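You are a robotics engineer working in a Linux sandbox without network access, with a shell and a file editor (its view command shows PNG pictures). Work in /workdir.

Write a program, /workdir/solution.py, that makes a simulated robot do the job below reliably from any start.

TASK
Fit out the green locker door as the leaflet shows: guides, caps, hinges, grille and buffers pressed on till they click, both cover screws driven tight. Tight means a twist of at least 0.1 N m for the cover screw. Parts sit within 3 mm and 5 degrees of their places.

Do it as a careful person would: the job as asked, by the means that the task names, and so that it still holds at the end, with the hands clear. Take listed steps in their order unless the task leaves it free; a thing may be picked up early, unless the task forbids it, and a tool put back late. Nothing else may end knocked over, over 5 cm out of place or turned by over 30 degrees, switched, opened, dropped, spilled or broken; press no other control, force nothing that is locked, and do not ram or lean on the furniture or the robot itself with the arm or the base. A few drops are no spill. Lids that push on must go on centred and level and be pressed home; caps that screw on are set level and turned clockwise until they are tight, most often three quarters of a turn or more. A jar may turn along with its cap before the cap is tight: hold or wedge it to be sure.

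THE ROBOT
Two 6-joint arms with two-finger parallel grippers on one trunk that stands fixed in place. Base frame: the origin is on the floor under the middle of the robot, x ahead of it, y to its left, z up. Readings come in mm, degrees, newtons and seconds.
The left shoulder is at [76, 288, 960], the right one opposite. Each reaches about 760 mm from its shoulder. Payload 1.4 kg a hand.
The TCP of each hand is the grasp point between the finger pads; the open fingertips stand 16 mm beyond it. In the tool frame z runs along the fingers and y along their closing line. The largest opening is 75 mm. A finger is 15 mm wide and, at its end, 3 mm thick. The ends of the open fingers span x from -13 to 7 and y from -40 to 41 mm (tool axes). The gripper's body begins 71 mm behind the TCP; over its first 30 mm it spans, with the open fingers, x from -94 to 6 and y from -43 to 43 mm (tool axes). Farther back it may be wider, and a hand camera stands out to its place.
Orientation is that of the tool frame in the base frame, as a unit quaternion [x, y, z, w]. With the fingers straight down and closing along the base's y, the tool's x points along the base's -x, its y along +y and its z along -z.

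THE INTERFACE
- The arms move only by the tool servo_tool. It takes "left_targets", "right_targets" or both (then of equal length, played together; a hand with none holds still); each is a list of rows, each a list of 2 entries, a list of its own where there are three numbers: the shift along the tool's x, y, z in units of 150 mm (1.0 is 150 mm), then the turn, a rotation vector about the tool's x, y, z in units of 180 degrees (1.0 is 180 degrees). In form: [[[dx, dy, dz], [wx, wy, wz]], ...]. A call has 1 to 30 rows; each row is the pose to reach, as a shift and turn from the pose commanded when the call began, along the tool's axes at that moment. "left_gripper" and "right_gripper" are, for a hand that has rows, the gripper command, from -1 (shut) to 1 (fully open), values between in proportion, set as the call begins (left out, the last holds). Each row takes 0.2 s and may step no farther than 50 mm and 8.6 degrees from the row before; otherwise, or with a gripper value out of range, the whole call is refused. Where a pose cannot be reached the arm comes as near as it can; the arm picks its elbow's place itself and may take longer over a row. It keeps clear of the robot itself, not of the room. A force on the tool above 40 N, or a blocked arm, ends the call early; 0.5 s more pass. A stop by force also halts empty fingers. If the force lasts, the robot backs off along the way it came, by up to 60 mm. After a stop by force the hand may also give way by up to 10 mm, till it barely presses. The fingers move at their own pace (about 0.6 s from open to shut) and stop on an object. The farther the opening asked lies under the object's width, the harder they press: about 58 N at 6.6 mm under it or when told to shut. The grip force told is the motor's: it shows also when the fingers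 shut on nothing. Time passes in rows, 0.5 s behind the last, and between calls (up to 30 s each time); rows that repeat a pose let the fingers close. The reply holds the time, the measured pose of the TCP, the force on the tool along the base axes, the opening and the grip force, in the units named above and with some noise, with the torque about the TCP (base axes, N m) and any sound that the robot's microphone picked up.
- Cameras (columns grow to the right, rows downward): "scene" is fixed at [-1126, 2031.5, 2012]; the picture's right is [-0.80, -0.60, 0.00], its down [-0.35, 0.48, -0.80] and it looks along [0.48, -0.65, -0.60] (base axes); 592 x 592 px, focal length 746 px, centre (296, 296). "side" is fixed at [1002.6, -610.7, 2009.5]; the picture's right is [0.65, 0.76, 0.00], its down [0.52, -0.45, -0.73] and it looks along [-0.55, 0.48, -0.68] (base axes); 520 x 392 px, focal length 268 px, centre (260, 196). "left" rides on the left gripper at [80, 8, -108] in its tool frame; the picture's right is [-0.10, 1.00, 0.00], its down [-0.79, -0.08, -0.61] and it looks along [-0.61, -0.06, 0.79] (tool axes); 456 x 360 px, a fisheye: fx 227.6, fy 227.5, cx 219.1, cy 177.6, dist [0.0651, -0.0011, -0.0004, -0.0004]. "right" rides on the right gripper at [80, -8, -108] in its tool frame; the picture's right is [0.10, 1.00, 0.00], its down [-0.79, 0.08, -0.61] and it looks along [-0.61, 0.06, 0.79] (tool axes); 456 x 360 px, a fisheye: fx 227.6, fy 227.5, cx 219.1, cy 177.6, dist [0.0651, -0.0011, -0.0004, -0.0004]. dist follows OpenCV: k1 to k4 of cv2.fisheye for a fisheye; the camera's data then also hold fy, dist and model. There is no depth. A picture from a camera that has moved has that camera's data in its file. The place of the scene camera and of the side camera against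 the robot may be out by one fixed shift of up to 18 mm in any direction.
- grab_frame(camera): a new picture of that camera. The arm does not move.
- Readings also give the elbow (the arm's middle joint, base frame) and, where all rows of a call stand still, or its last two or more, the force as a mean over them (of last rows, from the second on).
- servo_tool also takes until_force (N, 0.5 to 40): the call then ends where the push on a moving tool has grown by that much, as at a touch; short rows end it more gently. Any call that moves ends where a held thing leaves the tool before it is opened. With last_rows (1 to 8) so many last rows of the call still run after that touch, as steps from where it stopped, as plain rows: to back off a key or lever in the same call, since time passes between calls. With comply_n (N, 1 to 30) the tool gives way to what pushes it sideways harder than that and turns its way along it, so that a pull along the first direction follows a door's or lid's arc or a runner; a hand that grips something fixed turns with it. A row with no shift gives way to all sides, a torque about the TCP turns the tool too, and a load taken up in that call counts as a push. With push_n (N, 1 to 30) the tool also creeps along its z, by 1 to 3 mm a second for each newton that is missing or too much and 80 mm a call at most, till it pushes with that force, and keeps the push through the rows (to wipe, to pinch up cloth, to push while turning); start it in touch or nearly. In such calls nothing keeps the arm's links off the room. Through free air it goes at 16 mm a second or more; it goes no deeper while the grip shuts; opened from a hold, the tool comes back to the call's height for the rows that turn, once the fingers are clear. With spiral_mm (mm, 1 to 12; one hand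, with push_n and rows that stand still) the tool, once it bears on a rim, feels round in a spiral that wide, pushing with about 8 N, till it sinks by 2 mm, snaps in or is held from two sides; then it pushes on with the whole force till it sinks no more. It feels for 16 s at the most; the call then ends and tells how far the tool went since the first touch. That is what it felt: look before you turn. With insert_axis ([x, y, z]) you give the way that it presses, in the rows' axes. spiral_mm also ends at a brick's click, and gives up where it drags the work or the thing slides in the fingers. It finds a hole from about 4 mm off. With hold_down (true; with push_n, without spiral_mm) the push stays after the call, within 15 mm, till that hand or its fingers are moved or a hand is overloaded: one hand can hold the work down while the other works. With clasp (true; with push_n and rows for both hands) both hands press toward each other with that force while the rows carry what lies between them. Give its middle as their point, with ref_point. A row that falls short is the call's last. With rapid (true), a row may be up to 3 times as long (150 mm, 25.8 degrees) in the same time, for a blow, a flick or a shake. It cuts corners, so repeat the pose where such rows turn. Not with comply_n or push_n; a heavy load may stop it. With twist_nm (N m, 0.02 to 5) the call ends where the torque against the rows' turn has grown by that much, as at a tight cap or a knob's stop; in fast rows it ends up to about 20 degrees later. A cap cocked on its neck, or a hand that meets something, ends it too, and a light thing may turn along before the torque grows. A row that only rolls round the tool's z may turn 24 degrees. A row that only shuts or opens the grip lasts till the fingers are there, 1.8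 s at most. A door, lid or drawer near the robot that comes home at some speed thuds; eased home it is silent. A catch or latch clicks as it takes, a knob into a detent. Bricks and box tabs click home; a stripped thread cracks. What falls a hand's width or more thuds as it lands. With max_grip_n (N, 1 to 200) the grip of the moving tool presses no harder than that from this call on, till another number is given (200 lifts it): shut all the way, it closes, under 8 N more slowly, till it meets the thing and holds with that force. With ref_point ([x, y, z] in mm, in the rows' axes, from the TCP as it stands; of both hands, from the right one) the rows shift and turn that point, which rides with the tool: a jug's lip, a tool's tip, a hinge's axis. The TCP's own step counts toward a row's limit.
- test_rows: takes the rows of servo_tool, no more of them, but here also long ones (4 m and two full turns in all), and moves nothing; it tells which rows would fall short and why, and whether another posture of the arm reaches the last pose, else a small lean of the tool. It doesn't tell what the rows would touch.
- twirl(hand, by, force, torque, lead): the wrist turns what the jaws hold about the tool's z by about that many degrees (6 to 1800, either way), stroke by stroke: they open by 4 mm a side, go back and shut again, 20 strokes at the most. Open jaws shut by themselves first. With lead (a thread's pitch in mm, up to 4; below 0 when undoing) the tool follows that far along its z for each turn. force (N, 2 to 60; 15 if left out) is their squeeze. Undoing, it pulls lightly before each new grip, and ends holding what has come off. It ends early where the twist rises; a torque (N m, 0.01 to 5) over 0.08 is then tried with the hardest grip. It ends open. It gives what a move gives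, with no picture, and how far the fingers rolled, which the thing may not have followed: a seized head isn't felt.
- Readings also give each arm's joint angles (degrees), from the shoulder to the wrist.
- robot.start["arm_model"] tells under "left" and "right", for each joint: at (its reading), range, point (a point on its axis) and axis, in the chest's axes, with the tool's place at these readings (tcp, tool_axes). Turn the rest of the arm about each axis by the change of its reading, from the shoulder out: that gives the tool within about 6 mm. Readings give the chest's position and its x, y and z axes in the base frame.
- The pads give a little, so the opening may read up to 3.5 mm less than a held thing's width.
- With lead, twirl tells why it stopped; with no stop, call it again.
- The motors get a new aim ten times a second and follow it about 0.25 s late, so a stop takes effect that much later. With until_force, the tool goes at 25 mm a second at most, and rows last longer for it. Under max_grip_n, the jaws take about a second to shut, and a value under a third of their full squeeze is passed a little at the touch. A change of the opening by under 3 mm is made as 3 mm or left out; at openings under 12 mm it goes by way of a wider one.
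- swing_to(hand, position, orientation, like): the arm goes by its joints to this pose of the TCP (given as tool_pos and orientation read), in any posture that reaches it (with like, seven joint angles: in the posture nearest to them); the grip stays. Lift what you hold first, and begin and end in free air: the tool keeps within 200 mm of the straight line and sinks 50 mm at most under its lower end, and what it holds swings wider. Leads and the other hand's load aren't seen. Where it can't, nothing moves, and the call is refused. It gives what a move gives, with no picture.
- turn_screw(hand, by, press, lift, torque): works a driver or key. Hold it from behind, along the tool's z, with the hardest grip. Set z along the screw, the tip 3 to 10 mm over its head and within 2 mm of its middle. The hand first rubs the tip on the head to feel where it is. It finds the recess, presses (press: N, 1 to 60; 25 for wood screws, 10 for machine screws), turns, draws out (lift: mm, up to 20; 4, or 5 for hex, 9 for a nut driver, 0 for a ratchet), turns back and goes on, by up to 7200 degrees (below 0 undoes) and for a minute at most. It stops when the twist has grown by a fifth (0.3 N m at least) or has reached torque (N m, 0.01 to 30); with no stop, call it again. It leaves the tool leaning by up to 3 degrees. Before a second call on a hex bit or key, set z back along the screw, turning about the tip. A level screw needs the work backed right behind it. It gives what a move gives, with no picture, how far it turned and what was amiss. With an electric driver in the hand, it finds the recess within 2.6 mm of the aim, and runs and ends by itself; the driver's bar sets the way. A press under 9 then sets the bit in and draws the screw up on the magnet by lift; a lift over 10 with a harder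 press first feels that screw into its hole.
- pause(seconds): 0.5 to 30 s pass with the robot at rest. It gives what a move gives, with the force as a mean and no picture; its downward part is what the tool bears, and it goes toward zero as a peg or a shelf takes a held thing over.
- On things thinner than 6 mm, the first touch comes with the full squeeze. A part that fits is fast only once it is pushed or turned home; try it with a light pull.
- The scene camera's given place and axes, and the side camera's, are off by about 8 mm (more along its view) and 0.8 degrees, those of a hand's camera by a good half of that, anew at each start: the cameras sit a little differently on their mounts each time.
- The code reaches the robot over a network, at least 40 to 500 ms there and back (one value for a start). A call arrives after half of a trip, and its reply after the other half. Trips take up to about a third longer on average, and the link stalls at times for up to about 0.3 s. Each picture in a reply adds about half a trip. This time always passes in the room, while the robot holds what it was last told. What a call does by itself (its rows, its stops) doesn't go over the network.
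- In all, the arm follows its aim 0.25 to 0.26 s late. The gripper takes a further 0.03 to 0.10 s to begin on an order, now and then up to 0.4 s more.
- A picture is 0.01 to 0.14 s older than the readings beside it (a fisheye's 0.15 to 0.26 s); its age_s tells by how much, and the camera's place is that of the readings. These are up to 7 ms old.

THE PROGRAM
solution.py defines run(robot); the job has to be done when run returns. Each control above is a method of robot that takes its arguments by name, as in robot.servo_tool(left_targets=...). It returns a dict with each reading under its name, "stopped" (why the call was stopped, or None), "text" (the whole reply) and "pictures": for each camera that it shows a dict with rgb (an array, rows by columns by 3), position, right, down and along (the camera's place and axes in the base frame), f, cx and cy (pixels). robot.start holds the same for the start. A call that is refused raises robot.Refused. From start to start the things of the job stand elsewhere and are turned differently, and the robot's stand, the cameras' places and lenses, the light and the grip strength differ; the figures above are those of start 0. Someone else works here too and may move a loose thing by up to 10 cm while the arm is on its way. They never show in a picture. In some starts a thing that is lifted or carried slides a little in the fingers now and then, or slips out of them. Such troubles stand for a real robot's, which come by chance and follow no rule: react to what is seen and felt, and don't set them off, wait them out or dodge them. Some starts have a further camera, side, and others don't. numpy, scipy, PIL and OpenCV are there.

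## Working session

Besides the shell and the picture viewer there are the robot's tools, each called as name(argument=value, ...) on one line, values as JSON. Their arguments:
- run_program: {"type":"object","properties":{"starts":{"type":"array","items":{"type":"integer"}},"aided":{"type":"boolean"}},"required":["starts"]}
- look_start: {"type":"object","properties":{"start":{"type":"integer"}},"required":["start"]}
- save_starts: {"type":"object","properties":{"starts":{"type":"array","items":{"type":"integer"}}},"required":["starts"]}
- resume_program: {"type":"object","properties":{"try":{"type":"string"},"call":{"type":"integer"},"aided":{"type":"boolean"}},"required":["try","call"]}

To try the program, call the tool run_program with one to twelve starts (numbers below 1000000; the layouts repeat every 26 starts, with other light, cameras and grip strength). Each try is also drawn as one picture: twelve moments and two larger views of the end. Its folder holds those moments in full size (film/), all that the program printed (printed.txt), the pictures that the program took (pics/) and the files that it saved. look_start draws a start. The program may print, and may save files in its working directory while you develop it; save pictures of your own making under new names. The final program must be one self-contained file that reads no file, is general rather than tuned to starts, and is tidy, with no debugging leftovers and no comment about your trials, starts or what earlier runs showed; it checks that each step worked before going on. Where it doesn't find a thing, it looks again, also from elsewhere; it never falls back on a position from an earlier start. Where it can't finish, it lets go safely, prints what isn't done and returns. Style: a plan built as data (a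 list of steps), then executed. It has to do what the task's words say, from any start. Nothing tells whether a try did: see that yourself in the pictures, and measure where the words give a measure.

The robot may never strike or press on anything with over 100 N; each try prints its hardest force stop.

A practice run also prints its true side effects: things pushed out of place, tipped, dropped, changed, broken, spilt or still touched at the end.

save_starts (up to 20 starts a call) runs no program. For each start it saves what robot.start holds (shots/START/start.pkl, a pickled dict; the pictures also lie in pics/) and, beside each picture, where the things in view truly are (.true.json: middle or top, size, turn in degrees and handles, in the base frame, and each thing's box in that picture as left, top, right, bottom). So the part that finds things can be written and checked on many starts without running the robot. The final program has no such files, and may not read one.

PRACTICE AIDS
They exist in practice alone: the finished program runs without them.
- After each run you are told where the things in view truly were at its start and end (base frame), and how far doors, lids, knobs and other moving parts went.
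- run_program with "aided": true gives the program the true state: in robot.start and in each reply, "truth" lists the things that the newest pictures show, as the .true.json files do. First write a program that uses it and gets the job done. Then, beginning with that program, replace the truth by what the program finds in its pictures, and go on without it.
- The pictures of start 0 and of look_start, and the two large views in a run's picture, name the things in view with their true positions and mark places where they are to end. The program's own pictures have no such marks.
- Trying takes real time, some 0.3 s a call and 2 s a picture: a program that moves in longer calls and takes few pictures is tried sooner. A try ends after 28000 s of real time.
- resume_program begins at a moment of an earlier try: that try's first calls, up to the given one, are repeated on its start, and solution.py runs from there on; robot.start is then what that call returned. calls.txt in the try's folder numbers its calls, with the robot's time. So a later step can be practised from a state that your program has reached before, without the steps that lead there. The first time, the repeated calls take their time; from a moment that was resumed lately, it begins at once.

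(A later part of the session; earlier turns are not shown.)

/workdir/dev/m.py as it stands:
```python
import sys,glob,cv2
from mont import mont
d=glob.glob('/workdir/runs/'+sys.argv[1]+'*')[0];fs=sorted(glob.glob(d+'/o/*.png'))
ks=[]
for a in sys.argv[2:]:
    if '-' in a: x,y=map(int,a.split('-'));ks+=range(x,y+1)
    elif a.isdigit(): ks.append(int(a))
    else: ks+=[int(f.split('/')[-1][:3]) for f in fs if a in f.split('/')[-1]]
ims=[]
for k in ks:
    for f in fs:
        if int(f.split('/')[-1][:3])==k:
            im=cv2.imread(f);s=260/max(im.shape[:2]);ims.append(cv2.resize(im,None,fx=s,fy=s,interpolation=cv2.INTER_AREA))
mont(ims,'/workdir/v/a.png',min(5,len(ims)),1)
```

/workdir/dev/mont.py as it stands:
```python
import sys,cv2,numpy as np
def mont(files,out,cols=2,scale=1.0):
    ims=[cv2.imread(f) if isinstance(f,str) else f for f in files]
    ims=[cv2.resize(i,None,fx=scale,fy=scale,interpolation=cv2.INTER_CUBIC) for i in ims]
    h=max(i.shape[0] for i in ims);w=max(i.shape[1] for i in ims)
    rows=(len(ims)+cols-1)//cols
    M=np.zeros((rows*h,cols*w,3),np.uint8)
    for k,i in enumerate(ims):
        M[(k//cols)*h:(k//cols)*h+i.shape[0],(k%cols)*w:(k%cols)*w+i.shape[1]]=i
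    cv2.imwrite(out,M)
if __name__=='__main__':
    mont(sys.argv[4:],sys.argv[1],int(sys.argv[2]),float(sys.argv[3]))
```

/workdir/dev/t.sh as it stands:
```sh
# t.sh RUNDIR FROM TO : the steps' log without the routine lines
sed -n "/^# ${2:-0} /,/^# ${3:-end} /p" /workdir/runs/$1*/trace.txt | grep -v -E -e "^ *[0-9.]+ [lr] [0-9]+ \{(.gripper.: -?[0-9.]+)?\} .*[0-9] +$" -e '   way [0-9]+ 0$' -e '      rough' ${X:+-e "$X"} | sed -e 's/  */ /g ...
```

```bash
cd /workdir; X='look|eased|^    [a-z ]* \[|way' W=150 sh dev/t.sh 042_start127 11 13 | grep -v "^ *[0-9.]* [lr] [0-9]* {}" | cut -c1-150 | head -60
```

```text
# 11 fit cover screw call 708 real 863 cpu 219
 fetch 4.0 [-223.9 -296.1 -7. ] r p0 pad3 pitch0 sl0
 recheck True 18/0.82/1.08 [-0.1 0.2 -0. 0.5 0.1 -2.6] 9/0.71/0.63 p66
 deliver None [-150.1 -330.7 2.8]
 inhand False 13/0.83/0.94 [0.1 -0.3 0.1 -0.2 -0.1 0.3] 11/0.54/0.85 [2.6 4.2 7.8 6.9 -5.5 1. ] p67
 fetch 2.0 [-155.4 -339.6 4.6] r p0 pad4 pitch54 sl0
 recheck True 10/0.12/0.93 [-0.3 0.5 0.1 0. 0.1 0.4] 4/-0.05/0.43 p68
1282.0 r 4 {1.5} [-160.8 -349.4 14.2] F [-1.8 2.4 6.7] g26.6 
 deliver 0 [-55. 68. 28.4]
 inhand False 9/0.81/1.53 [1. -0.6 0.2 -0. -0.1 0. ] 9/0.79/1.57 [1.7 -0.9 0.9 -0.9 -1.6 -0.2] p69
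1305.8 r 10 {3.0} [-59. 72.5 58.2] F [0.1 3.7 5. ] g9.6 
 height [3.9 0.3 6.1 -0.1 -1.7 0.2]
1307.2 r 4 {1.0} [-59. 72.4 58.1] F [-3.2 -0.3 4.2] g9.6 
 height [4.3 0.6 7.6 -0.2 -2.1 0.3]
 inhand False 12/1.24/1.90 [0.2 -0. 0.1 -0. -0.1 -0. ] 12/1.24/1.95 [0.6 -0.2 1.2 -0.4 -0.5 -0.7] p70
 MISHAP the cover screw sits badly in the fingers
 deliver None None
 any place 1.0
 inhand False 13/1.42/2.00 [0.1 0.1 0. 0. -0. -0.1] 13/1.40/1.99 [0.2 0.2 -0.4 0.4 -0.4 -0.1] p71
 fetch 0.9 [-155.2 -340.7 10.7] r p0 pad3 pitch-9 sl0
 recheck True 15/0.70/1.09 [1.1 0.6 -0. 0.3 0.3 0.2] 4/-0.36/0.51 p72
 deliver 0 [-55. 68. 28.4]
 inhand False 0/-0.51/0.28 [0.4 0.2 0.1 0.6 -0.7 -0.1] 1/-0.38/0.29 [2.8 1.7 -0.8 4.1 -6. -0.9] p73
1372.5 r 10 {3.0} [-60.4 64.8 60.3] F [3.5 2.4 7. ] g9.5 
 height [-1.2 -0.7 4.1 -0.1 0.2 -0.3]
1374.7 r 8 {9.0} [-61.1 64.5 58.1] F [-5.4 -2.9 10.3] g9.5 
 height [-1.9 -1.1 1.9 -0.1 0.3 -0.2]
1376.1 r 4 {1.0} [-60.7 65. 59.2] F [-6.3 -5.1 4.8] g9.5 
 height [-1.5 0. 4.5 0.1 0.2 -0.2]
 inhand False 0/-0.22/0.03 [0.3 0.3 0.1 1. -0.7 -0.2] 1/-0.15/0.18 [2.9 1.9 -0. 5.9 -8.9 -0.9] p74
1384.7 r 10 {3.0} [-59.2 65. 59.3] F [-4.4 -2.5 5.2] g9.5 
 height [-0.1 -0.8 3.1 -0.4 0.4 0. ]
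1386.9 r 8 {9.0} [-58.9 65.1 58.4] F [-1. -0.4 9.4] g9.5 
 height [0.2 -0.6 2.1 -0.4 0.3 0. ]
1388.3 r 4 {1.0} [-58.7 65.4 58.4] F [-12.6 -7.2 1.9] g9.5 
 height [1.8 -0.1 5.1 -0.3 -0.1 0. ]
 inhand False 0/-0.54/0.24 [0.2 -0. 0.1 0.2 -0.5 -0.3] 0/-0.51/0.24 [0.8 0.5 0.2 2.4 -3.4 -0.6] p75
1399.1 r 10 {3.0} [-62.1 64.7 57.4] F [6.5 2.5 9.2] g9.5 
 height [-3.2 -0.8 1.2 -0. 0.8 -0.1]
1400.5 r 4 {1.0} [-62.4 64.4 57.1] F [-2.1 -1.4 3.8] g9.5 
 height [-3.3 -1.8 1.7 -0. 0.9 -0.2]
 inspect True False 1/-1.27/0.50 [0.2 0. 0. -0.3 0.1 0. ] 3/-0.49/0.60 [-3.5 0.3 -2.7 175. 34.9 0. ] p76
# 12 fit cover screw call 831 real 986 cpu 239
 fetch 4.3 [-134.2 -284. 4.6] r p0 pad3 pitch0 sl0
 recheck True 15/0.96/0.97 [0. 0.8 0. -0.1 -0. 0.6] 14/0.71/0.84 p77
 deliver None [-122.1 -326.7 2.8]
 inhand False 18/0.96/1.73 [0.4 0.1 0.1 -0.1 -0.1 -0.2] 17/0.81/1.35 [2. 3.7 6. 2.4 -0.9 0.3] p78
 fetch 2.0 [-128.1 -335.7 4.6] r p0 pad4 pitch54 sl0
 recheck True 5/-0.21/0.68 [-0.9 -0.9 -0.1 -0. -0. -0.3] 2/-0.34/0.35 p79
1458.2 r 4 {1.5} [-133.5 -346.7 15.4] F [1.8 -2.3 2.2] g26.4 
 deliver 0 [-55. -68. 28.4]
 inhand False 9/1.16/1.37 [0.1 -0.1 0.2 0.3 0.1 0.1] 9/1.16/1.42 [-0.1 -0.1 1. -0. 0.4 0.9] p80
 MISHAP the cover screw sits badly in the fingers
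 deliver None None
 any place 0.7
 inhand False 11/1.47/1.63 [-0.1 0.1 -0.2 -0.2 0.3 0.1] 11/1.49/1.63 [-0.2 -0.1 -1.5 -0.4 0.7 0.2] p81
 fetch 0.5 [-125.9 -336.7 10.6] r p0 pad2 pitch31 sl0
 recheck False 8/0.43/0.62 [2.6 3.5 0.3 -0. -0. -0. ] 4/0.07/0.46 p82
 MISHAP the cover screw does not lie as it did
```

```bash
cd /workdir/dev; python m.py 042_start127 74-93
```

```text
(no output)
```

View /workdir/v/a.png

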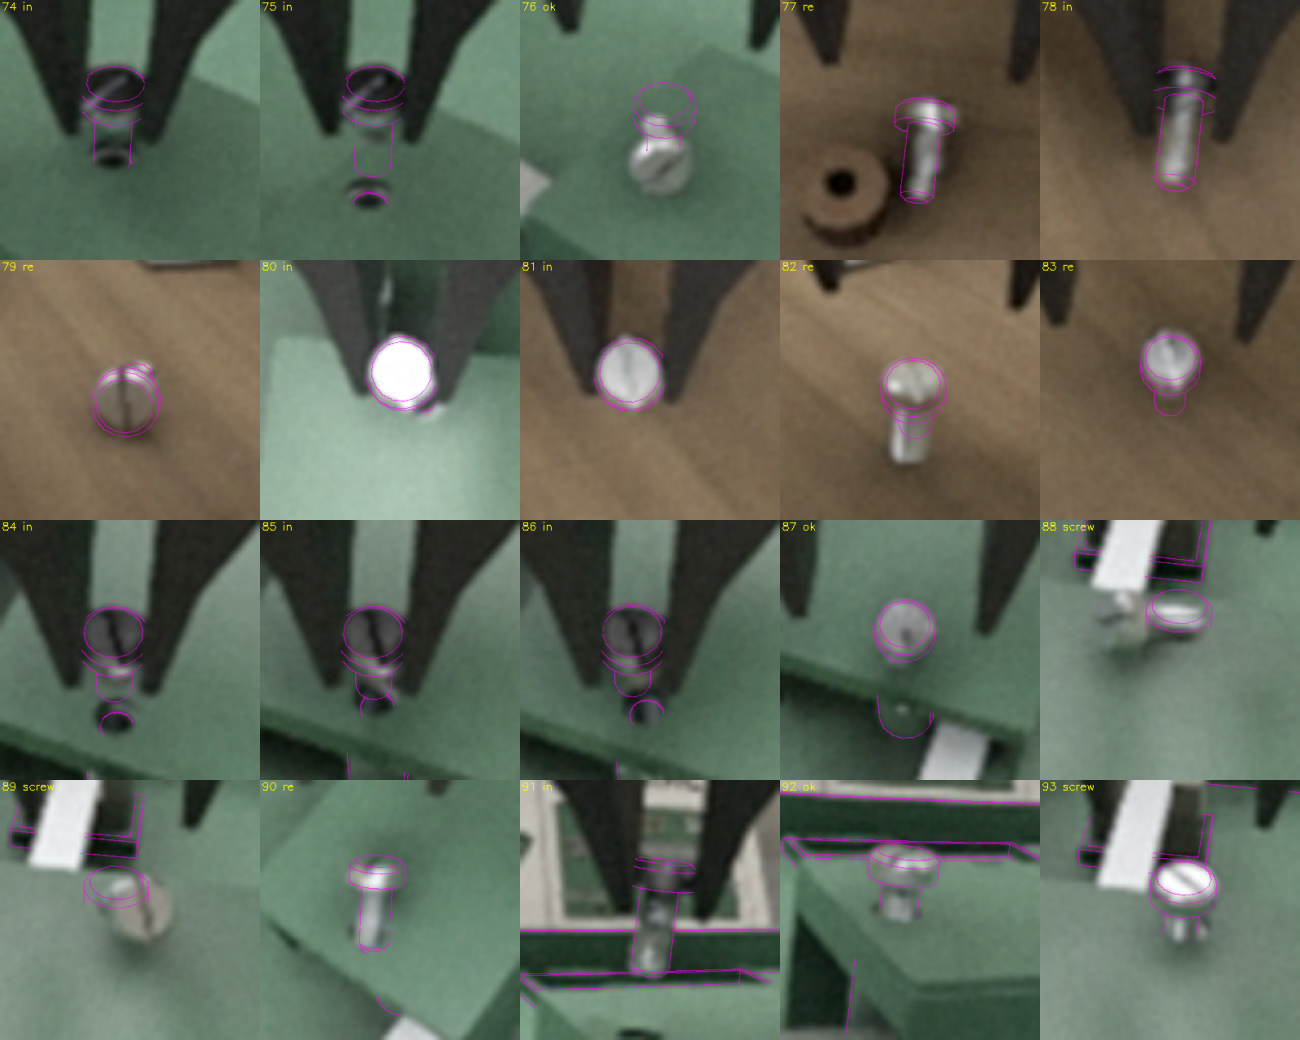

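```bash
cd /workdir; grep -B9 -A4 "passed its limit" runs/042_start149/trace.txt | cut -c1-170 | sed 's/  */ /g; s/Mz [-0-9.]* //' | head -30; echo; grep -B6 -A3 "passed its limit" runs/042_start127/trace.txt | cut -c1-170 | sed 's/  */ /g; s/Mz [-0-9.]* //' | head -20;  X='look|eased|^    [a-z ]* \[|way' W=150 sh dev/t.sh 042_start149 5 7 | grep -v "^ *[0-9.]* [lr] [0-9]* {}" | cut -c1-150 | head -60
```

```text
found rod guide [ 19. -263. 11.] 233/1.57/1.25 True
 fetch 0.8 [ 19.3 -262.9 10.6] r p1 pad1 pitch19 sl0
 way 3 0
 971.2 r 16 {'gripper': 0.12} [ 16.3 -265.3 48.4] F [10.9 -0.8 -0.7] gap 42.0 0.0 
 look [ 0.1 -1.4 -0.9 -0.4 -0. -0.2] ok 0.62
 recheck False -14/-0.87/0.17 [-1. 0.2 0. -0. -0. -1.5]
 pic 35 call 418
 MISHAP the rod guide does not lie as it did
 way 1 0
 974.0 r 27 {'gripper': 1.0} [ 12.2 -267.5 44.6] F [ 8.5 -1.7 -1.3] gap 75.0 0.0 stopped in row 3 (right hand): the force on the tool passed its limit at 40 N
 MISHAP stopped in row 3 (right hand): the force on the tool passed its limit at 40 N (the readings are from after the stop); the commanded pose is now the measured one
 975.4 r 1 {} [ 14.7 -267.5 44. ] F [-25.2 4. -4.8] gap 75.0 0.0 
 way 1 0
 982.2 r 27 {'gripper': 1.0} [ 31.2 -282.5 55.4] F [-3.1 -0.8 -3.1] gap 75.0 0.1 
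 look [-0.9 0.9 -1.2 -0.2 0.2 0.1] ok 0.73

 757.7 l 1 {} [-70.3 136.9 33.3] F [ 4.5 -2.6 0.1] gap 25.2 51.0 
 758.5 l 1 {} [-69.9 136.7 33.3] F [-12.1 6.3 1. ] gap 25.2 50.9 
 759.3 l 1 {} [-69.6 136.3 32.3] F [-10.6 5.5 2.7] gap 25.2 50.9 
 eased [ 0.2 -0.1 1. -0.9 0. -0. ] 
 761.9 l 10 {'push_n': 5.0} [-69.7 136.4 31.5] F [ 3.1 -0.7 8. ] gap 25.2 51.6 
 height [ 0.1 -0.4 4.3 -0.8 0.1 -0. ]
 764.2 l 17 {} [-70.8 137. 26.8] F [-8.3 3.6 4.6] gap 25.2 50.8 stopped in row 9 (left hand): the force on the tool passed its limit at 40 N (the readings are
 765.6 l 4 {'push_n': 1.0} [-70.3 136.7 27.6] F [-10.2 6.6 3.4] gap 25.2 51.1 
 767.8 l 3 {'gripper': 0.12} [-70.1 136.7 28. ] F [-1.8 0.5 -0.1] gap 42.2 0.1 
 770.2 l 9 {} [-71.7 137.5 57. ] F [-10.3 4.2 -0.1] gap 42.2 0.0 

# 5 fit rod guide call 259 real 470 cpu 140
 fetch 3.1 [-144.2 371.9 7.9] l p0 pad3 pitch-24 sl0
 recheck True 84/1.71/2.33 [-0.3 0.2 -0. -0. 0. 0.1] 51/1.19/1.18 p20
 deliver None [-135.7 289.8 0.2]
 inhand False 26/0.20/1.06 [-0.3 0.9 -0.1 3.5 0.9 -0.8] 23/0.04/1.02 [-0.2 3.5 -0.4 9.1 0.7 -1. ] p21
 MISHAP the rod guide sits badly in the fingers
 deliver None None
 any place 2.2
 inhand False 56/1.38/1.28 [-0.3 -0.6 1.6 -6.2 0.7 -0.8] 54/1.32/1.23 [-0.5 -0.9 2.7 -8.3 0.7 -1. ] p22
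 fetch 2.5 [-143.2 370.2 7.6] l p1 pad3 pitch-34 sl0
 recheck True 75/1.75/1.98 [1. 2.1 0. -0. 0. 1. ] 49/1.24/1.16 p23
 697.1 l 4 {1.5} [-138.7 385.8 17.1] F [-6.7 -1.8 5.7] g42.1 
 deliver None [-135.7 287.5 -0. ]
 inhand False 41/0.77/1.25 [0.3 -0.2 -1.8 -0.1 -1.1 -0.4] 31/0.55/0.98 [-4.7 0.1 -3.2 0. 7.7 1.1] p24
 fetch 0.2 [-135.4 287.4 11.2] l p1 pad1 pitch15 sl0
 recheck True 73/1.69/1.12 [-1. 1.1 -0.1 -0. -0. 0.9] 54/1.25/0.96 p25
 deliver 0 [-70. 135. 2.8]
 inhand False 40/1.36/0.70 [0. 0.6 0.1 4.4 -0.4 -0.2] 41/1.41/0.75 [-0. 0.1 -0.6 5.6 -0.6 -0.3] p26
 767.9 l 10 {5.0} [-69. 138.4 31.7] F [7.2 -3.1 7.9] g25.2 
 height [1. 0.9 4.5 2.9 -0.1 0.2]
 height [1.4 0.1 5.3 2.9 0. 0.5]
 774.0 l 4 {1.0} [-68.5 137.7 32.4] F [2.6 -1.5 4.1] g25.2 
 height [2.2 0.8 6.3 2.8 -0. 0.5]
 inhand False 38/1.09/0.86 [0. 0.4 -0.1 1.5 -0.2 -0. ] 39/1.12/0.92 [0. 0.1 -0.4 2.1 -0.5 -0.1] p27
 784.9 l 10 {5.0} [-69.8 139.6 27.8] F [-0.9 1.3 8.5] g25.2 
 height [-0.2 0.4 -0. 1.6 0.3 -0.2]
 791.1 l 4 {1.0} [-69.7 139.8 26.4] F [1.2 -0.1 4.4] g25.2 
 inspect True True 48/1.31/1.03 [0.5 0.2 -0.1 -1.6 -1. 0.1] 47/1.23/1.02 [0.8 -0.6 -0.6 -2.6 -2.7 1.8] p28
# 6 fit rod guide call 351 real 607 cpu 171
 fetch 5.9 [-219. 149. -4.1] r p0 pad4 pitch-5 sl0
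 recheck True 61/0.95/1.46 [-0.4 -0. 0. -0. -0. -0.1] 35/0.50/0.90 p29
 deliver None [-84.3 -272.5 7.8]
 inhand False 62/1.46/1.20 [-0.5 0.5 0.1 -0.1 0.3 0.8] 63/1.44/1.25 [-1.5 0.4 2.7 -0.1 -2.8 0.8] p30
 fetch 3.1 [-95.9 -272.6 7.6] r p1 pad3 pitch55 sl0
 recheck True 62/1.28/1.37 [0.4 -0.2 0.2 0. -0. -1.2] 47/1.04/1.04 p31
 872.6 r 4 {1.5} [-106. -273.9 13.8] F [-2.3 0.9 6.3] g42.1 
 deliver None [-96.1 -270.9 0.1]
 inhand False 45/1.62/1.16 [-0.2 -0. -0.2 1.3 1.3 0. ] 45/1.62/1.16 [-0.4 -0. -0.8 1.1 1.6 0.1] p32
 MISHAP the rod guide sits badly in the fingers
 deliver None None
 any place 1.4
 inhand False 45/1.75/1.08 [0.3 0.2 0.1 0.3 -0.6 -0.1] 45/1.75/1.13 [0.8 0.5 -0.2 1.1 -1.8 -0. ] p33
 fetch 0.6 [20.4 -263.7 11.2] r p1 pad1 pitch0 sl0
 recheck False 17/0.26/0.46 [-1.5 0.6 0. 0. -0. 0.6] 14/0.38/0.31 p34
 MISHAP the rod guide does not lie as it did
found rod guide [19. -263. 11.] 233/1.57/1.25 True
 fetch 0.8 [19.3 -262.9 10.6] r p1 pad1 pitch19 sl0
 recheck False -14/-0.87/0.17 [-1. 0.2 0. -0. -0. -1.5] p35
 MISHAP the rod guide does not lie as it did
 974.0 r 27 {gripper: 1.0} [12.2 -267.5 44.6] F [8.5 -1.7 -1.3] g75.0 the force on the tool passed its limit at 40 N (the readings are from after the 
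 MISHAP the force on the tool passed its limit at 40 N (the readings are from after the stop); the commanded pose is now the measured one
found rod guide [17. -262. 11.] 241/1.58/1.39 True
 fetch 1.1 [17. -261.6 10.5] r p1 pad1 pitch-10 sl0
 recheck True 66/1.70/1.75 [-0.6 -0.5 0. -0. -0. -0.4] p36
 deliver 0 [-40. -135. 2.8]
 inhand False 47/1.55/0.95 [0.4 -1.2 0.4 -1.3 -0.3 -0.2] 53/1.52/1.22 [0.1 0.3 4. -1.8 -0.3 -0.4] p37
1042.8 r 10 {5.0} [-40.4 -135.2 26.1] F [-4.1 -2. 7.6] g25.3 
 height [-0.2 0.2 -1.6 -1. 0. 0.1]
 height [-0.2 1.1 -1.7 -0.6 0.1 0.1]
```

```bash
cd /workdir; cat src/64_finding.py
```

```text
# ---------------------------------------------------------------- finding parts

LANDMARKS = [(DOOR, np.eye(4)), (BOARD, np.eye(4))]
FURNITURE = LANDMARKS + [(TABLE_TOP, np.eye(4))]
WORKTOP = (-330, -640), (330, 640)
# A tone is the log of red over green, of blue over green and of brightness.
# Each paint has a mean tone, a spread, and a rate at which it gets warmer in the shade.
PAINTS = {name: np.array(numbers, np.float32) for name, numbers in {
    "wood": (0.15, -0.19, -0.08, 0.03, 0.04, 0.25, 0.05), "brown": (0.19, -0.19, -0.4, 0.055, 0.06, 0.45, 0.05),
    "green": (-0.23, -0.145, -0.05, 0.04, 0.04, 0.4, 0.08), "table": (0.0, 0.0, 0.0, 0.022, 0.028, 0.27, 0.02),
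    "pin": (-0.21, -0.11, -0.1, 0.08, 0.06, 0.35, 0.05), "paper": (0.03, -0.05, 0.3, 0.035, 0.045, 0.4, 0.05),
    "steel": (-0.005, 0.025, 0.28, 0.025, 0.035, 0.38, 0.06), "white": (0.025, -0.015, 0.35, 0.02, 0.03, 0.4, 0.12),
    "brass": (0.1, -0.52, -0.1, 0.09, 0.1, 0.42, 0.36), "cream": (0.055, -0.16, 0.22, 0.025, 0.04, 0.42, 0.2),
    "slate": (0.025, 0.02, -0.75, 0.055, 0.07, 0.36, 0.1), "rubber": (0.05, -0.02, -1.2, 0.065, 0.085, 0.38, 0.1),
    "red": (0.98, -0.1, -0.75, 0.12, 0.07, 0.42, 0.1), "amber": (0.5, -0.72, -0.55, 0.09, 0.2, 0.25, 0.3),
    "black": (0.07, -0.12, -0.7, 0.08, 0.14, 0.5, 0.05), "shade": (0.06, -0.08, -0.55, 0.08, 0.1, 0.55, 0.05),
    "print": (-0.02, -0.05, 0.0, 0.09, 0.07, 0.45, 0.0), "hand": (0.03, -0.04, -1.0, 0.06, 0.07, 0.35, 0.0),
    "void": (0.0, 0.0, 0.0, 0.1, 0.1, 0.6, 0.0)}.items()}
SURE, ANYTHING, SLACK, ROUGH = 2.0, 1.5, 0.9, 0.05


class Ground(Relief):
    """What loose parts can lie on: the furniture and the parts that are fitted."""

    def __init__(self, fitted=()):
        super().__init__(FURNITURE + list(fitted), *WORKTOP, TABLE - 1)
        self.plateaus = copy.copy(self)
        self.plateaus.heights = cv2.morphologyEx(np.maximum(self.heights, TABLE), cv2.MORPH_OPEN, np.ones((25, 25)))

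    def level(self, spots):
        """The height around these spots, but for pins, rims and walls."""
        return self.plateaus.at(spots)

    def laid(self, kind, pose, spot):
        """The pose shifted so that the part lies with its centre over the spot."""
        pose = shifted(pose, (spot - carry(pose, kind.centre)) * (1, 1, 0))
        return shifted(pose, -Z * self.clearance(carry(pose, kind.filling)))

    def rested(self, kind, pose):
        """The pose to which a part would sink and tip."""
        leans = np.mgrid[-4:5, -4:5, 0:1].reshape(3, -1).T
        centre = carry(pose, kind.centre)
        for step in (4, 0.9, 0.2):
            turns = Rotation.from_rotvec(leans * step, degrees=True).as_matrix()
            sinks = self.clearance((carry(pose, kind.filling) - centre) @ turns.swapaxes(1, 2) + centre)
            pose = nudged(pose, np.r_[0, 0, 0, leans[np.argmax(sinks - 1e-4 * np.abs(leans).sum(1))] * step], centre)
        return self.laid(kind, pose, centre)


GROUND = Ground()


def likelihood(tones, paint):
    """The log of how likely these tones are for a paint."""
    red, blue, light = np.moveaxis(tones - paint[..., :3], -1, 0)
    red_spread, blue_spread, light_spread, warming = np.moveaxis(paint[..., 3:], -1, 0)
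    grain = np.clip(1 - 0.9 * light, 0.85, 2.2)
    hue = ((red + 0.4 * warming * light) / red_spread) ** 2 + ((blue - warming * light) / blue_spread) ** 2
    return (-3.5 * np.log1p((hue / grain ** 2 + (light / light_spread) ** 2) / 4)
            - np.log(red_spread * blue_spread * light_spread * grain))


def widened(mask, size):
    return cv2.dilate(mask.astype(np.uint8), np.ones((size, size))) > 0


class Evidence:
    """What a view says about things that lie there besides the known bodies."""

    def __init__(self, view, bodies, ground=GROUND):
        self.view, self.bodies, self.ground = view, list(bodies), ground
        self.logs = np.log(view.image(1) + 12)
        self.tones = np.dstack([self.logs[..., 0] - self.logs[..., 1], self.logs[..., 2] - self.logs[..., 1], self.logs.mean(-1)])
        self.known, self.heights, self.trust = np.zeros((3, *view.blind.shape), np.float32)
        drawing = view.draw(self.bodies, None, 1, 1)
        paints = np.array(drawing.paints)
        tops = [drawing.inner((paints == name)[drawing.label]) & ~view.blind for name in ("wood", "green", "table")]
        tinted = np.concatenate([self.tones[top] - PAINTS[name][:3] for top, name in zip(tops, ("wood", "green"))])
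        if len(tinted) > 2000:
            view.arm.cast = np.median(tinted, 0)
        self.tones -= view.arm.cast
        self.expect(drawing, np.ones(view.blind.shape, bool))
        for top, name, level, tight in zip(tops, ("wood", "green", "table"), (0, FLOOR, TABLE),
                                           ((0.03, 0.035, 0.08), (0.03, 0.03, 0.08), (0.02, 0.025, 0.045))):
            flat = top & (np.abs(self.heights - level) < 0.1) & (self.trust == 1)
            bare = self.open_ground(flat) if name == "table" else flat
            lighter = (self.tones - self.smooth(bare, PAINTS[name][:3], PAINTS[name][3:6]))[flat]
            shaded = np.maximum(self.known[flat] - np.where(lighter[:, 2] > 0, 2.5, 1), ANYTHING)
            self.known[flat] = np.maximum(likelihood(lighter, np.r_[0, 0, 0, tight, 0]), shaded)

    def expect(self, drawing, mask):
        """Take what a drawing shows at these pixels as known."""
        area, label = drawing.area, drawing.inner(drawing.label)
        names, paint = np.unique(drawing.paints, return_inverse=True)
        known, square = np.full(label.shape, ANYTHING, np.float32), np.ones((3, 3))
        for index in np.unique(paint[label]):
            mine = widened(paint[label] == index, 3)
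            known[mine] = np.maximum(known[mine], likelihood(self.tones[area][mine], PAINTS[names[index]]))
        edges = cv2.morphologyEx(drawing.group[label].astype(np.float32), cv2.MORPH_GRADIENT, square) > 0
        trust = np.where(edges, 0.5, 1) * ~self.view.blind[area] * (label > 0)
        heights = self.view.camera[2, 3] + drawing.inner(np.tensordot(self.view.camera[2, :3], drawing.rays, 1) / drawing.nearness)
        for old, new in ((self.known, known), (self.trust, trust), (self.heights, heights)):
            old[area][mask] = new[mask]

    def add(self, body):
        drawing = self.view.draw([body] + self.bodies, self.view.window(*body, 3), 1, 1)
        mine = widened(drawing.inner(drawing.owner[drawing.label] == 0), 3)
        self.expect(drawing, mine)
        self.trust[drawing.area][mine] *= 0.3
        self.bodies.append(body)

    def open_ground(self, flat):
        """The wide stretches of a flat top that no sharp edge fences off."""
        slope = np.hypot(*np.gradient(cv2.GaussianBlur(self.tones[..., 2], (0, 0), 1.2)))
        calm = cv2.erode((flat & (slope < 0.02)).astype(np.uint8), np.ones((3, 3)))
        _, patch, sizes, _ = cv2.connectedComponentsWithStats(calm, connectivity=4)
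        return (calm > 0) & (sizes[patch, cv2.CC_STAT_AREA] > 0.3 * sizes[1:, cv2.CC_STAT_AREA].max(initial=0))

    def smooth(self, flat, mean, spread):
        """The tone of a flat top around each pixel, with its soft shadows but without what lies on it."""
        tones, flat = self.tones[1::4, 1::4], flat[1::4, 1::4]
        local = np.broadcast_to(mean, tones.shape)
        for width, share in ((10, 1), (5, 0.6), (2.5, 0.4), (1.5, 0.25)):
            weight = flat * np.exp(-0.5 * (((tones - local) / (spread * (1, 1, share))) ** 2).sum(-1))
            sums = cv2.GaussianBlur(np.dstack([(tones - local) * weight[..., None], weight]).astype(np.float32), (0, 0), width)
            local = local + sums[..., :3] / (sums[..., 3:] + 0.03)
        return cv2.resize(local, self.tones.shape[1::-1])

    def odds(self, paint, top):
        """For each pixel, the odds that this paint shows there on something no higher than the top."""
        odds = np.clip(likelihood(self.tones, PAINTS[paint]) - self.known, -SURE, SURE) * self.trust
        odds[(odds < 0) & (self.heights > top + 8)] *= 0.3
        return odds

    def colours(self, body, paint):
        """How much better the colours are explained with this body, the pixels that it takes, and how dark its holes are."""
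        drawing = self.view.draw([body] + self.bodies, self.view.window(*body, 5), 1, 1)
        label = drawing.inner(drawing.label)
        mine = drawing.owner[label] == 0
        tones, trust, known = (values[drawing.area] for values in (self.tones, self.trust, self.known))
        inside = np.tanh((likelihood(tones[mine], np.array([PAINTS[name] for name in drawing.paints])[label[mine]]) - known[mine]) / (2 * SURE))
        ring = widened(mine, 9) & ~widened(mine, 3)
        around = np.tanh((likelihood(tones[ring], PAINTS[paint]) - known[ring]) / (2 * SURE))
        pits = mine & (np.array(drawing.paints) == "black")[label] & (trust > 0)
        rims = mine & widened(pits, 5) & ~pits
        depth = np.tanh((tones[rims, 2].mean() - tones[pits, 2].mean() - 0.17) / 0.15) if rims.any() else 0
        return inside @ trust[mine] - np.maximum(around - 0.2, 0) @ trust[ring], trust[mine].sum(), depth * min(pits.sum(), 40) ** 0.5

    def edges(self, body):
        """How much better the edges are explained with this body, and the tiles that its edges cross."""
        window = self.view.window(*body, 2)
        drawing, empty = self.view.draw([body] + self.bodies, window), self.view.draw(self.bodies, window)
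        crossed = drawing.by_tile(sum(drawing.inner(border) for border in drawing.borders([0])))
        chosen = np.nonzero((crossed > 0) & (drawing.by_tile(self.view.blind[drawing.area]) < 0.5))
        if not len(chosen[0]):
            return 0.0, 0
        image = 60 * self.logs
        return (empty.misfit(image, chosen) - drawing.misfit(image, chosen)).sum(), len(chosen[0])


def paint_plans(evidence, paints, grid):
    """For each paint, how well the views agree on it just above each cell of the ground."""
    best = -np.inf
    for height in (4, 14):
        level, total = np.dstack([grid[..., :2], evidence[0].ground.level(grid) + height]), 0
        for each in evidence:
            total += each.view.plan(np.dstack([~each.view.blind * np.float32(1)] + [each.odds(paint, height) for paint in paints]), level)
        best = np.maximum(best, total[..., 1:] / (total[..., :1] + 4))
    return dict(zip(paints, np.moveaxis(np.maximum(best, -0.2), -1, 0)))


def likely_spots(kind, plan, grid, count):
    """The peaks of a paint's plan, at the size of this kind of part."""
    width, spots = np.median(kind.model.high - kind.model.low), []
    plan = cv2.GaussianBlur(plan, (0, 0), np.clip(width / 4, 2.5, 10) / (grid[1, 0, 0] - grid[0, 0, 0]))
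    while len(spots) < count and plan.max() > 0.02:
        spots.append(grid[np.unravel_index(plan.argmax(), plan.shape)])
        plan[np.linalg.norm(grid - spots[-1], axis=-1) < np.clip(kind.model.radius * 0.9, 18, 45)] = 0
    return spots


def best_views(evidence, points, count):
    """The views that show the points largest, from different sides if they can."""
    middle, chosen = points.mean(0), []
    worth = {each: each.view.sees(points).mean() / np.linalg.norm(each.view.camera[:3, 3] - middle) ** 2 for each in evidence}
    while len(chosen) < count and max(worth.values()) > 0:
        chosen.append(max(worth, key=worth.get))
        for each in worth:
            apart = angle_between(each.view.camera[:3, 3] - middle, chosen[-1].view.camera[:3, 3] - middle)
            worth[each] *= (each is not chosen[-1]) * min(1, 0.4 + apart / 40)
    return chosen


def outlines(kind, evidence, poses, spot, reach):
    """For each pose, the shift within reach at which the part's outline best covers its paint, and how well."""
    cell, level = kind.cell, evidence[0].ground.level(spot)
    half, slide = int((kind.model.radius * 1.15 + 25) / cell), int(reach / cell)
    grid = level_grid(spot - (half + slide) * cell, spot + (half + slide + 0.5) * cell, cell, level)
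    plans = np.dstack([each.view.plan(each.odds(kind.paint, level), grid) for each in evidence])
    plans = np.maximum(plans, plans / 2).astype(np.float32)
    worth = np.array([SURE * each.view.plan(each.trust, grid[half:, half:][:2 * slide + 2, :2 * slide + 2]).mean() + 0.1 for each in evidence])
    eyes = np.array([each.view.camera[:3, 3] for each in evidence], np.float32)[:, None]
    found = []
    for pose in poses:
        points = carry(pose, kind.filling).astype(np.float32)
        cast = eyes[..., :2] + (points[:, :2] - eyes[..., :2]) * (eyes[..., 2:] - level) / np.maximum(eyes[..., 2:] - points[:, 2:], 20)
        cells = np.clip((cast - spot[:2]) / cell + half + 0.5, 0, 2 * half).astype(int)
        low, high = cells.min((0, 1)), cells.max((0, 1)) + 1
        outline = np.zeros((*(high - low), len(eyes)), np.float32)
        outline[cells[..., 0] - low[0], cells[..., 1] - low[1], np.arange(len(eyes))[:, None]] = 1
        scores = cv2.matchTemplate(plans[low[0]:high[0] + 2 * slide, low[1]:high[1] + 2 * slide], outline, cv2.TM_CCORR)
        shift = (np.array(np.unravel_index(scores.argmax(), scores.shape)) - slide) * cell
        found.append((scores.max(), shifted(pose, (*shift, 0)), scores.max() / (outline.sum((0, 1)) @ worth)))
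    return sorted(found, key=first, reverse=True)


def rough_poses(kind, evidence, spot, count):
    """The most promising poses of a part near a spot."""
    radius, ground = kind.model.radius, evidence[0].ground
    step, rests = np.degrees(2.6 * kind.cell / radius), kind.rests[:1 if radius > 70 else None]
    poses = [ground.laid(kind, pose, spot) for rest, _ in rests for pose in kind.headings(rest, step * 1.5)]
    found = outlines(kind, evidence, poses, spot, max(14, radius * 0.9))
    log("      rough", kind.name, spot, "%.2f" % found[0][2])  #DBG
    if found[0][2] < ROUGH:
        return []
    spot = carry(found[0][1], kind.centre) * (1, 1, 0)
    poses = [pose for rest, _ in kind.rests for pose in kind.headings(rest, step)]
    if radius > 40:
        axis = np.argmax(kind.model.high - kind.model.low)
        poses = [pose for pose in poses if any(abs(pose[:3, axis] @ other[:3, axis]) > np.cos(np.radians(2 * step)) for _, other, _ in found[:6])]
    around = np.array([X, Y, -X, -Y])
    heights = ground.level(spot + around * radius * 0.8)
    slope = (heights > heights.min() + 4) @ around
    if slope.any() and kind.tumbles:
        leans = (20, 40) if radius < 30 else (np.degrees(6 / radius), np.degrees(13 / radius))
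        poses += [frame(turn=np.cross(unit(slope), Z) * lean) @ pose for lean in leans for pose in poses]
    chosen = []
    for _, pose, _ in outlines(kind, evidence, [ground.laid(kind, pose, spot) for pose in poses], spot, 10):
        if len(chosen) < count and all(np.linalg.norm(kind.apart(pose, other)[3:]) > 35 for other in chosen):
            chosen.append(pose)
    return chosen


def judged(kind, pose, evidence):
    """The part at this pose, with how much of the views it explains and how well."""
    colours, pixels, holes = np.sum([each.colours((kind.model, pose), kind.paint) for each in evidence], 0)
    edges, tiles = np.sum([each.edges((kind.model, pose)) for each in evidence], 0)
    sharpness = edges / (tiles + 2)
    mirrors_green = kind.paint == "steel" and (np.abs(carry(pose, kind.centre)) < DOOR.high + 10)[:2].all()
    merit = min(2 * colours / (pixels + 20) + SLACK + 0.35 * mirrors_green, sharpness)
    part = Part(kind, pose, colours / 30 + edges + holes, merit, sharpness)
    part.info = "%d/%.2f/%.2f" % (part.score, 2 * colours / (pixels + 20), edges / (tiles + 2))  #DBG
    return part


def refined(kind, pose, evidence, scales, level=False, freedom=1.0):
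    """The part near this pose that fits the views; a level one only slides and turns about the upright."""
    turn = min(12, 300 / kind.model.radius)
    prior = np.array([6, 6, 4, turn, turn, turn]) * freedom * ((1, 1, 0.1 / freedom, 0.01, 0.01, 1) if level else 1)
    others = {each.view: each.bodies for each in evidence}
    part = judged(kind, fit_body(kind.model, pose, list(others), others.get, prior, scales), evidence)
    part.level = level
    return part


def settled(part, evidence):
    """The part in the nearest pose in which it would lie still, if the views allow that."""
    other = part
    for _ in range(2):
        other = refined(part.kind, evidence[0].ground.rested(part.kind, other.pose), evidence, (1,), True)
    return other if other.score > 0.87 * part.score else part


def ranked(parts):
    return sorted(parts, key=lambda part: -part.score)


def find_near(kind, evidence, spot):
    """The best account of a part of this kind near the spot, or None."""
    radius = kind.model.radius
    around = np.array([X, Y, -X, -Y, 0 * Z]) * min(radius, 80) * 0.6
    evidence = best_views(evidence, spot + around + evidence[0].ground.level(spot) * Z, 4)
    if not evidence:
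        return None
    parts = ranked(refined(kind, pose, evidence, (2, 2, 1)) for pose in rough_poses(kind, evidence, spot, 6 if radius < 45 else 3))
    if not parts or parts[0].merit < 0.3:
        return None
    parts = ranked(refined(kind, part.pose, evidence, (2, 1, 1)) for part in parts[:2])
    still = settled(parts[0], evidence)
    best = ranked([parts[0], still])[0]
    parts = ranked([best] + [refined(kind, pose, evidence, (2, 1, 1)) for pose in kind.twins(best.pose)])
    parts.insert(0, still if parts[0] is best else settled(parts[0], evidence))
    log("   ", kind.name, parts[0].centre.round(), parts[0].level, *["%s t%d" % (p.info, angle_between(p.pose[:3, 2], Z)) for p in parts])  #DBG
    return parts[0]


def overlap(a, b):
    """The share of the smaller of two parts that lies within the other."""
    small, large = sorted((a, b), key=lambda part: part.kind.model.radius)
    return np.mean(large.kind.model.distance(carry(inverse(large.pose) @ small.pose, small.kind.filling[::5])) < 1)


def find_leaflet(evidence):
    """The leaflet: roughly from what hides the table, then from its white margin."""
    kind, grid = KINDS["leaflet"], level_grid((BOARD.high[0] + 24, -600), (330, 600), 6, TABLE)
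    plan = sum(each.view.plan(np.clip(7.5 - each.known, -SURE, SURE) * each.trust, grid) for each in evidence)
    plan /= sum(each.view.plan(each.trust, grid) for each in evidence) + 1
    pose = best_rectangle(plan, grid, (0, -215), (120, 215), range(-20, 21, 2))[1]
    views = [each.view for each in best_views(evidence, carry(pose, kind.filling[::50]), 6)]
    slope = unit((145, 0, 261))
    edge = np.array([4 * Z + y * Y for y in range(-200, 201, 25)] + [4 * Z + up * slope + side * 210 * Y for side in BOTH for up in range(10, 130, 15)])
    inward = np.where(edge[:, 2:] > 4, -np.sign(edge[:, 1:2]) * Y, slope)
    for reach, cell, inset in ((10, 8, 7), (4, 2.5, 4)):
        steps = np.mgrid[-reach:reach + 1, -reach:reach + 1, -5:6].reshape(3, -1).T * (cell, cell, cell / 7)
        poses = np.array([nudged(pose, np.r_[x, y, 0, 0, 0, turn]) for x, y, turn in steps])
        contrast = 0
        for view in views:
            light = np.where(view.blind, np.nan, np.log(view.image(1).sum(-1) + 30))
            inside, outside = (map_coordinates(light, view.project(carry(poses, edge + side * inset * inward)).T[::-1], order=0, cval=np.nan) for side in BOTH)
            contrast += np.nansum(np.clip(inside - outside, -0.2, 0.2), 0)
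        pose = poses[contrast.argmax()]
    return Part(kind, pose)


def find_parts(evidence, names, closer, low=WORKTOP[0], high=WORKTOP[1], plain=0.9):
    """Yields as many of the named parts as the views show, the plainest first. Each one becomes known to the evidence.

    closer(spot) gives more evidence on a doubtful find."""
    found, tried, names, grid = [], [], list(names), level_grid(low, high, 3, 0)
    ground = evidence[0].ground
    taken = Relief(evidence[0].bodies, *WORKTOP, TABLE - 1)

    def account(kind, spot):
        for other, place, part in tried:
            if other is kind and np.linalg.norm(place - spot) < 8:
                return part
        tried.append([kind, spot, find_near(kind, evidence, spot)])
        return tried[-1][2]

    def believed(part):
        rivals = [account(kind, part.centre * (1, 1, 0)) for kind in map(KINDS.get, sorted(set(names)))
                  if kind.bulk > part.kind.bulk and likelihood(PAINTS[part.kind.paint][:3], PAINTS[kind.paint]) > 3]
        part = ranked([part] + [rival for rival in rivals if rival and rival.merit > 0.9 and overlap(rival, part) > 0.3])[0]
        if part.merit > 1.25 or not part.kind.tumbles:
            return part
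        more = closer(part.centre)
        evidence.extend(more)
        better = find_near(part.kind, evidence, part.centre * (1, 1, 0)) if more else part
        for entry in tried:
            entry[2] = better if entry[2] is part else entry[2]
        return better if better and better.plainness > plain else None

    for count, least in ((2, 1.4), (5, 1.25), (6, 0.9), (10, 0.5), (25, 0.5)):
        plans = paint_plans(evidence, sorted({KINDS[name].paint for name in names}), grid) if names else {}
        for kind in sorted((KINDS[name] for name in names), key=lambda kind: -kind.bulk):
            if kind.name not in names or (count < 6 and kind.model.radius < 13 and len(set(names)) > 1):
                continue
            free = (ground.at(grid) >= TABLE) & ~widened(taken.at(grid) > ground.at(grid), 3)
            offers = []
            for spot in likely_spots(kind, plans[kind.paint] * free, grid, count):
                part = account(kind, spot)
                if part and part.merit > least and all(overlap(part, other) < 0.15 for other in found):
                    offers.append(part)
                    if part.merit > 1.4:
                        break
            part = next(filter(None, map(believed, sorted(offers, key=lambda part: -part.merit)[:3])), None)
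            if part:
                found.append(part)
                names.remove(part.kind.name)
                tried = [each for each in tried if np.linalg.norm((each[1] - part.centre)[:2]) > part.kind.model.radius + 20]
                log("found", part.kind.name, part.centre.round(), part.info, part.level)  #DBG
                taken.add(*part.body)
                for each in evidence:
                    each.add(part.body)
                yield part
```

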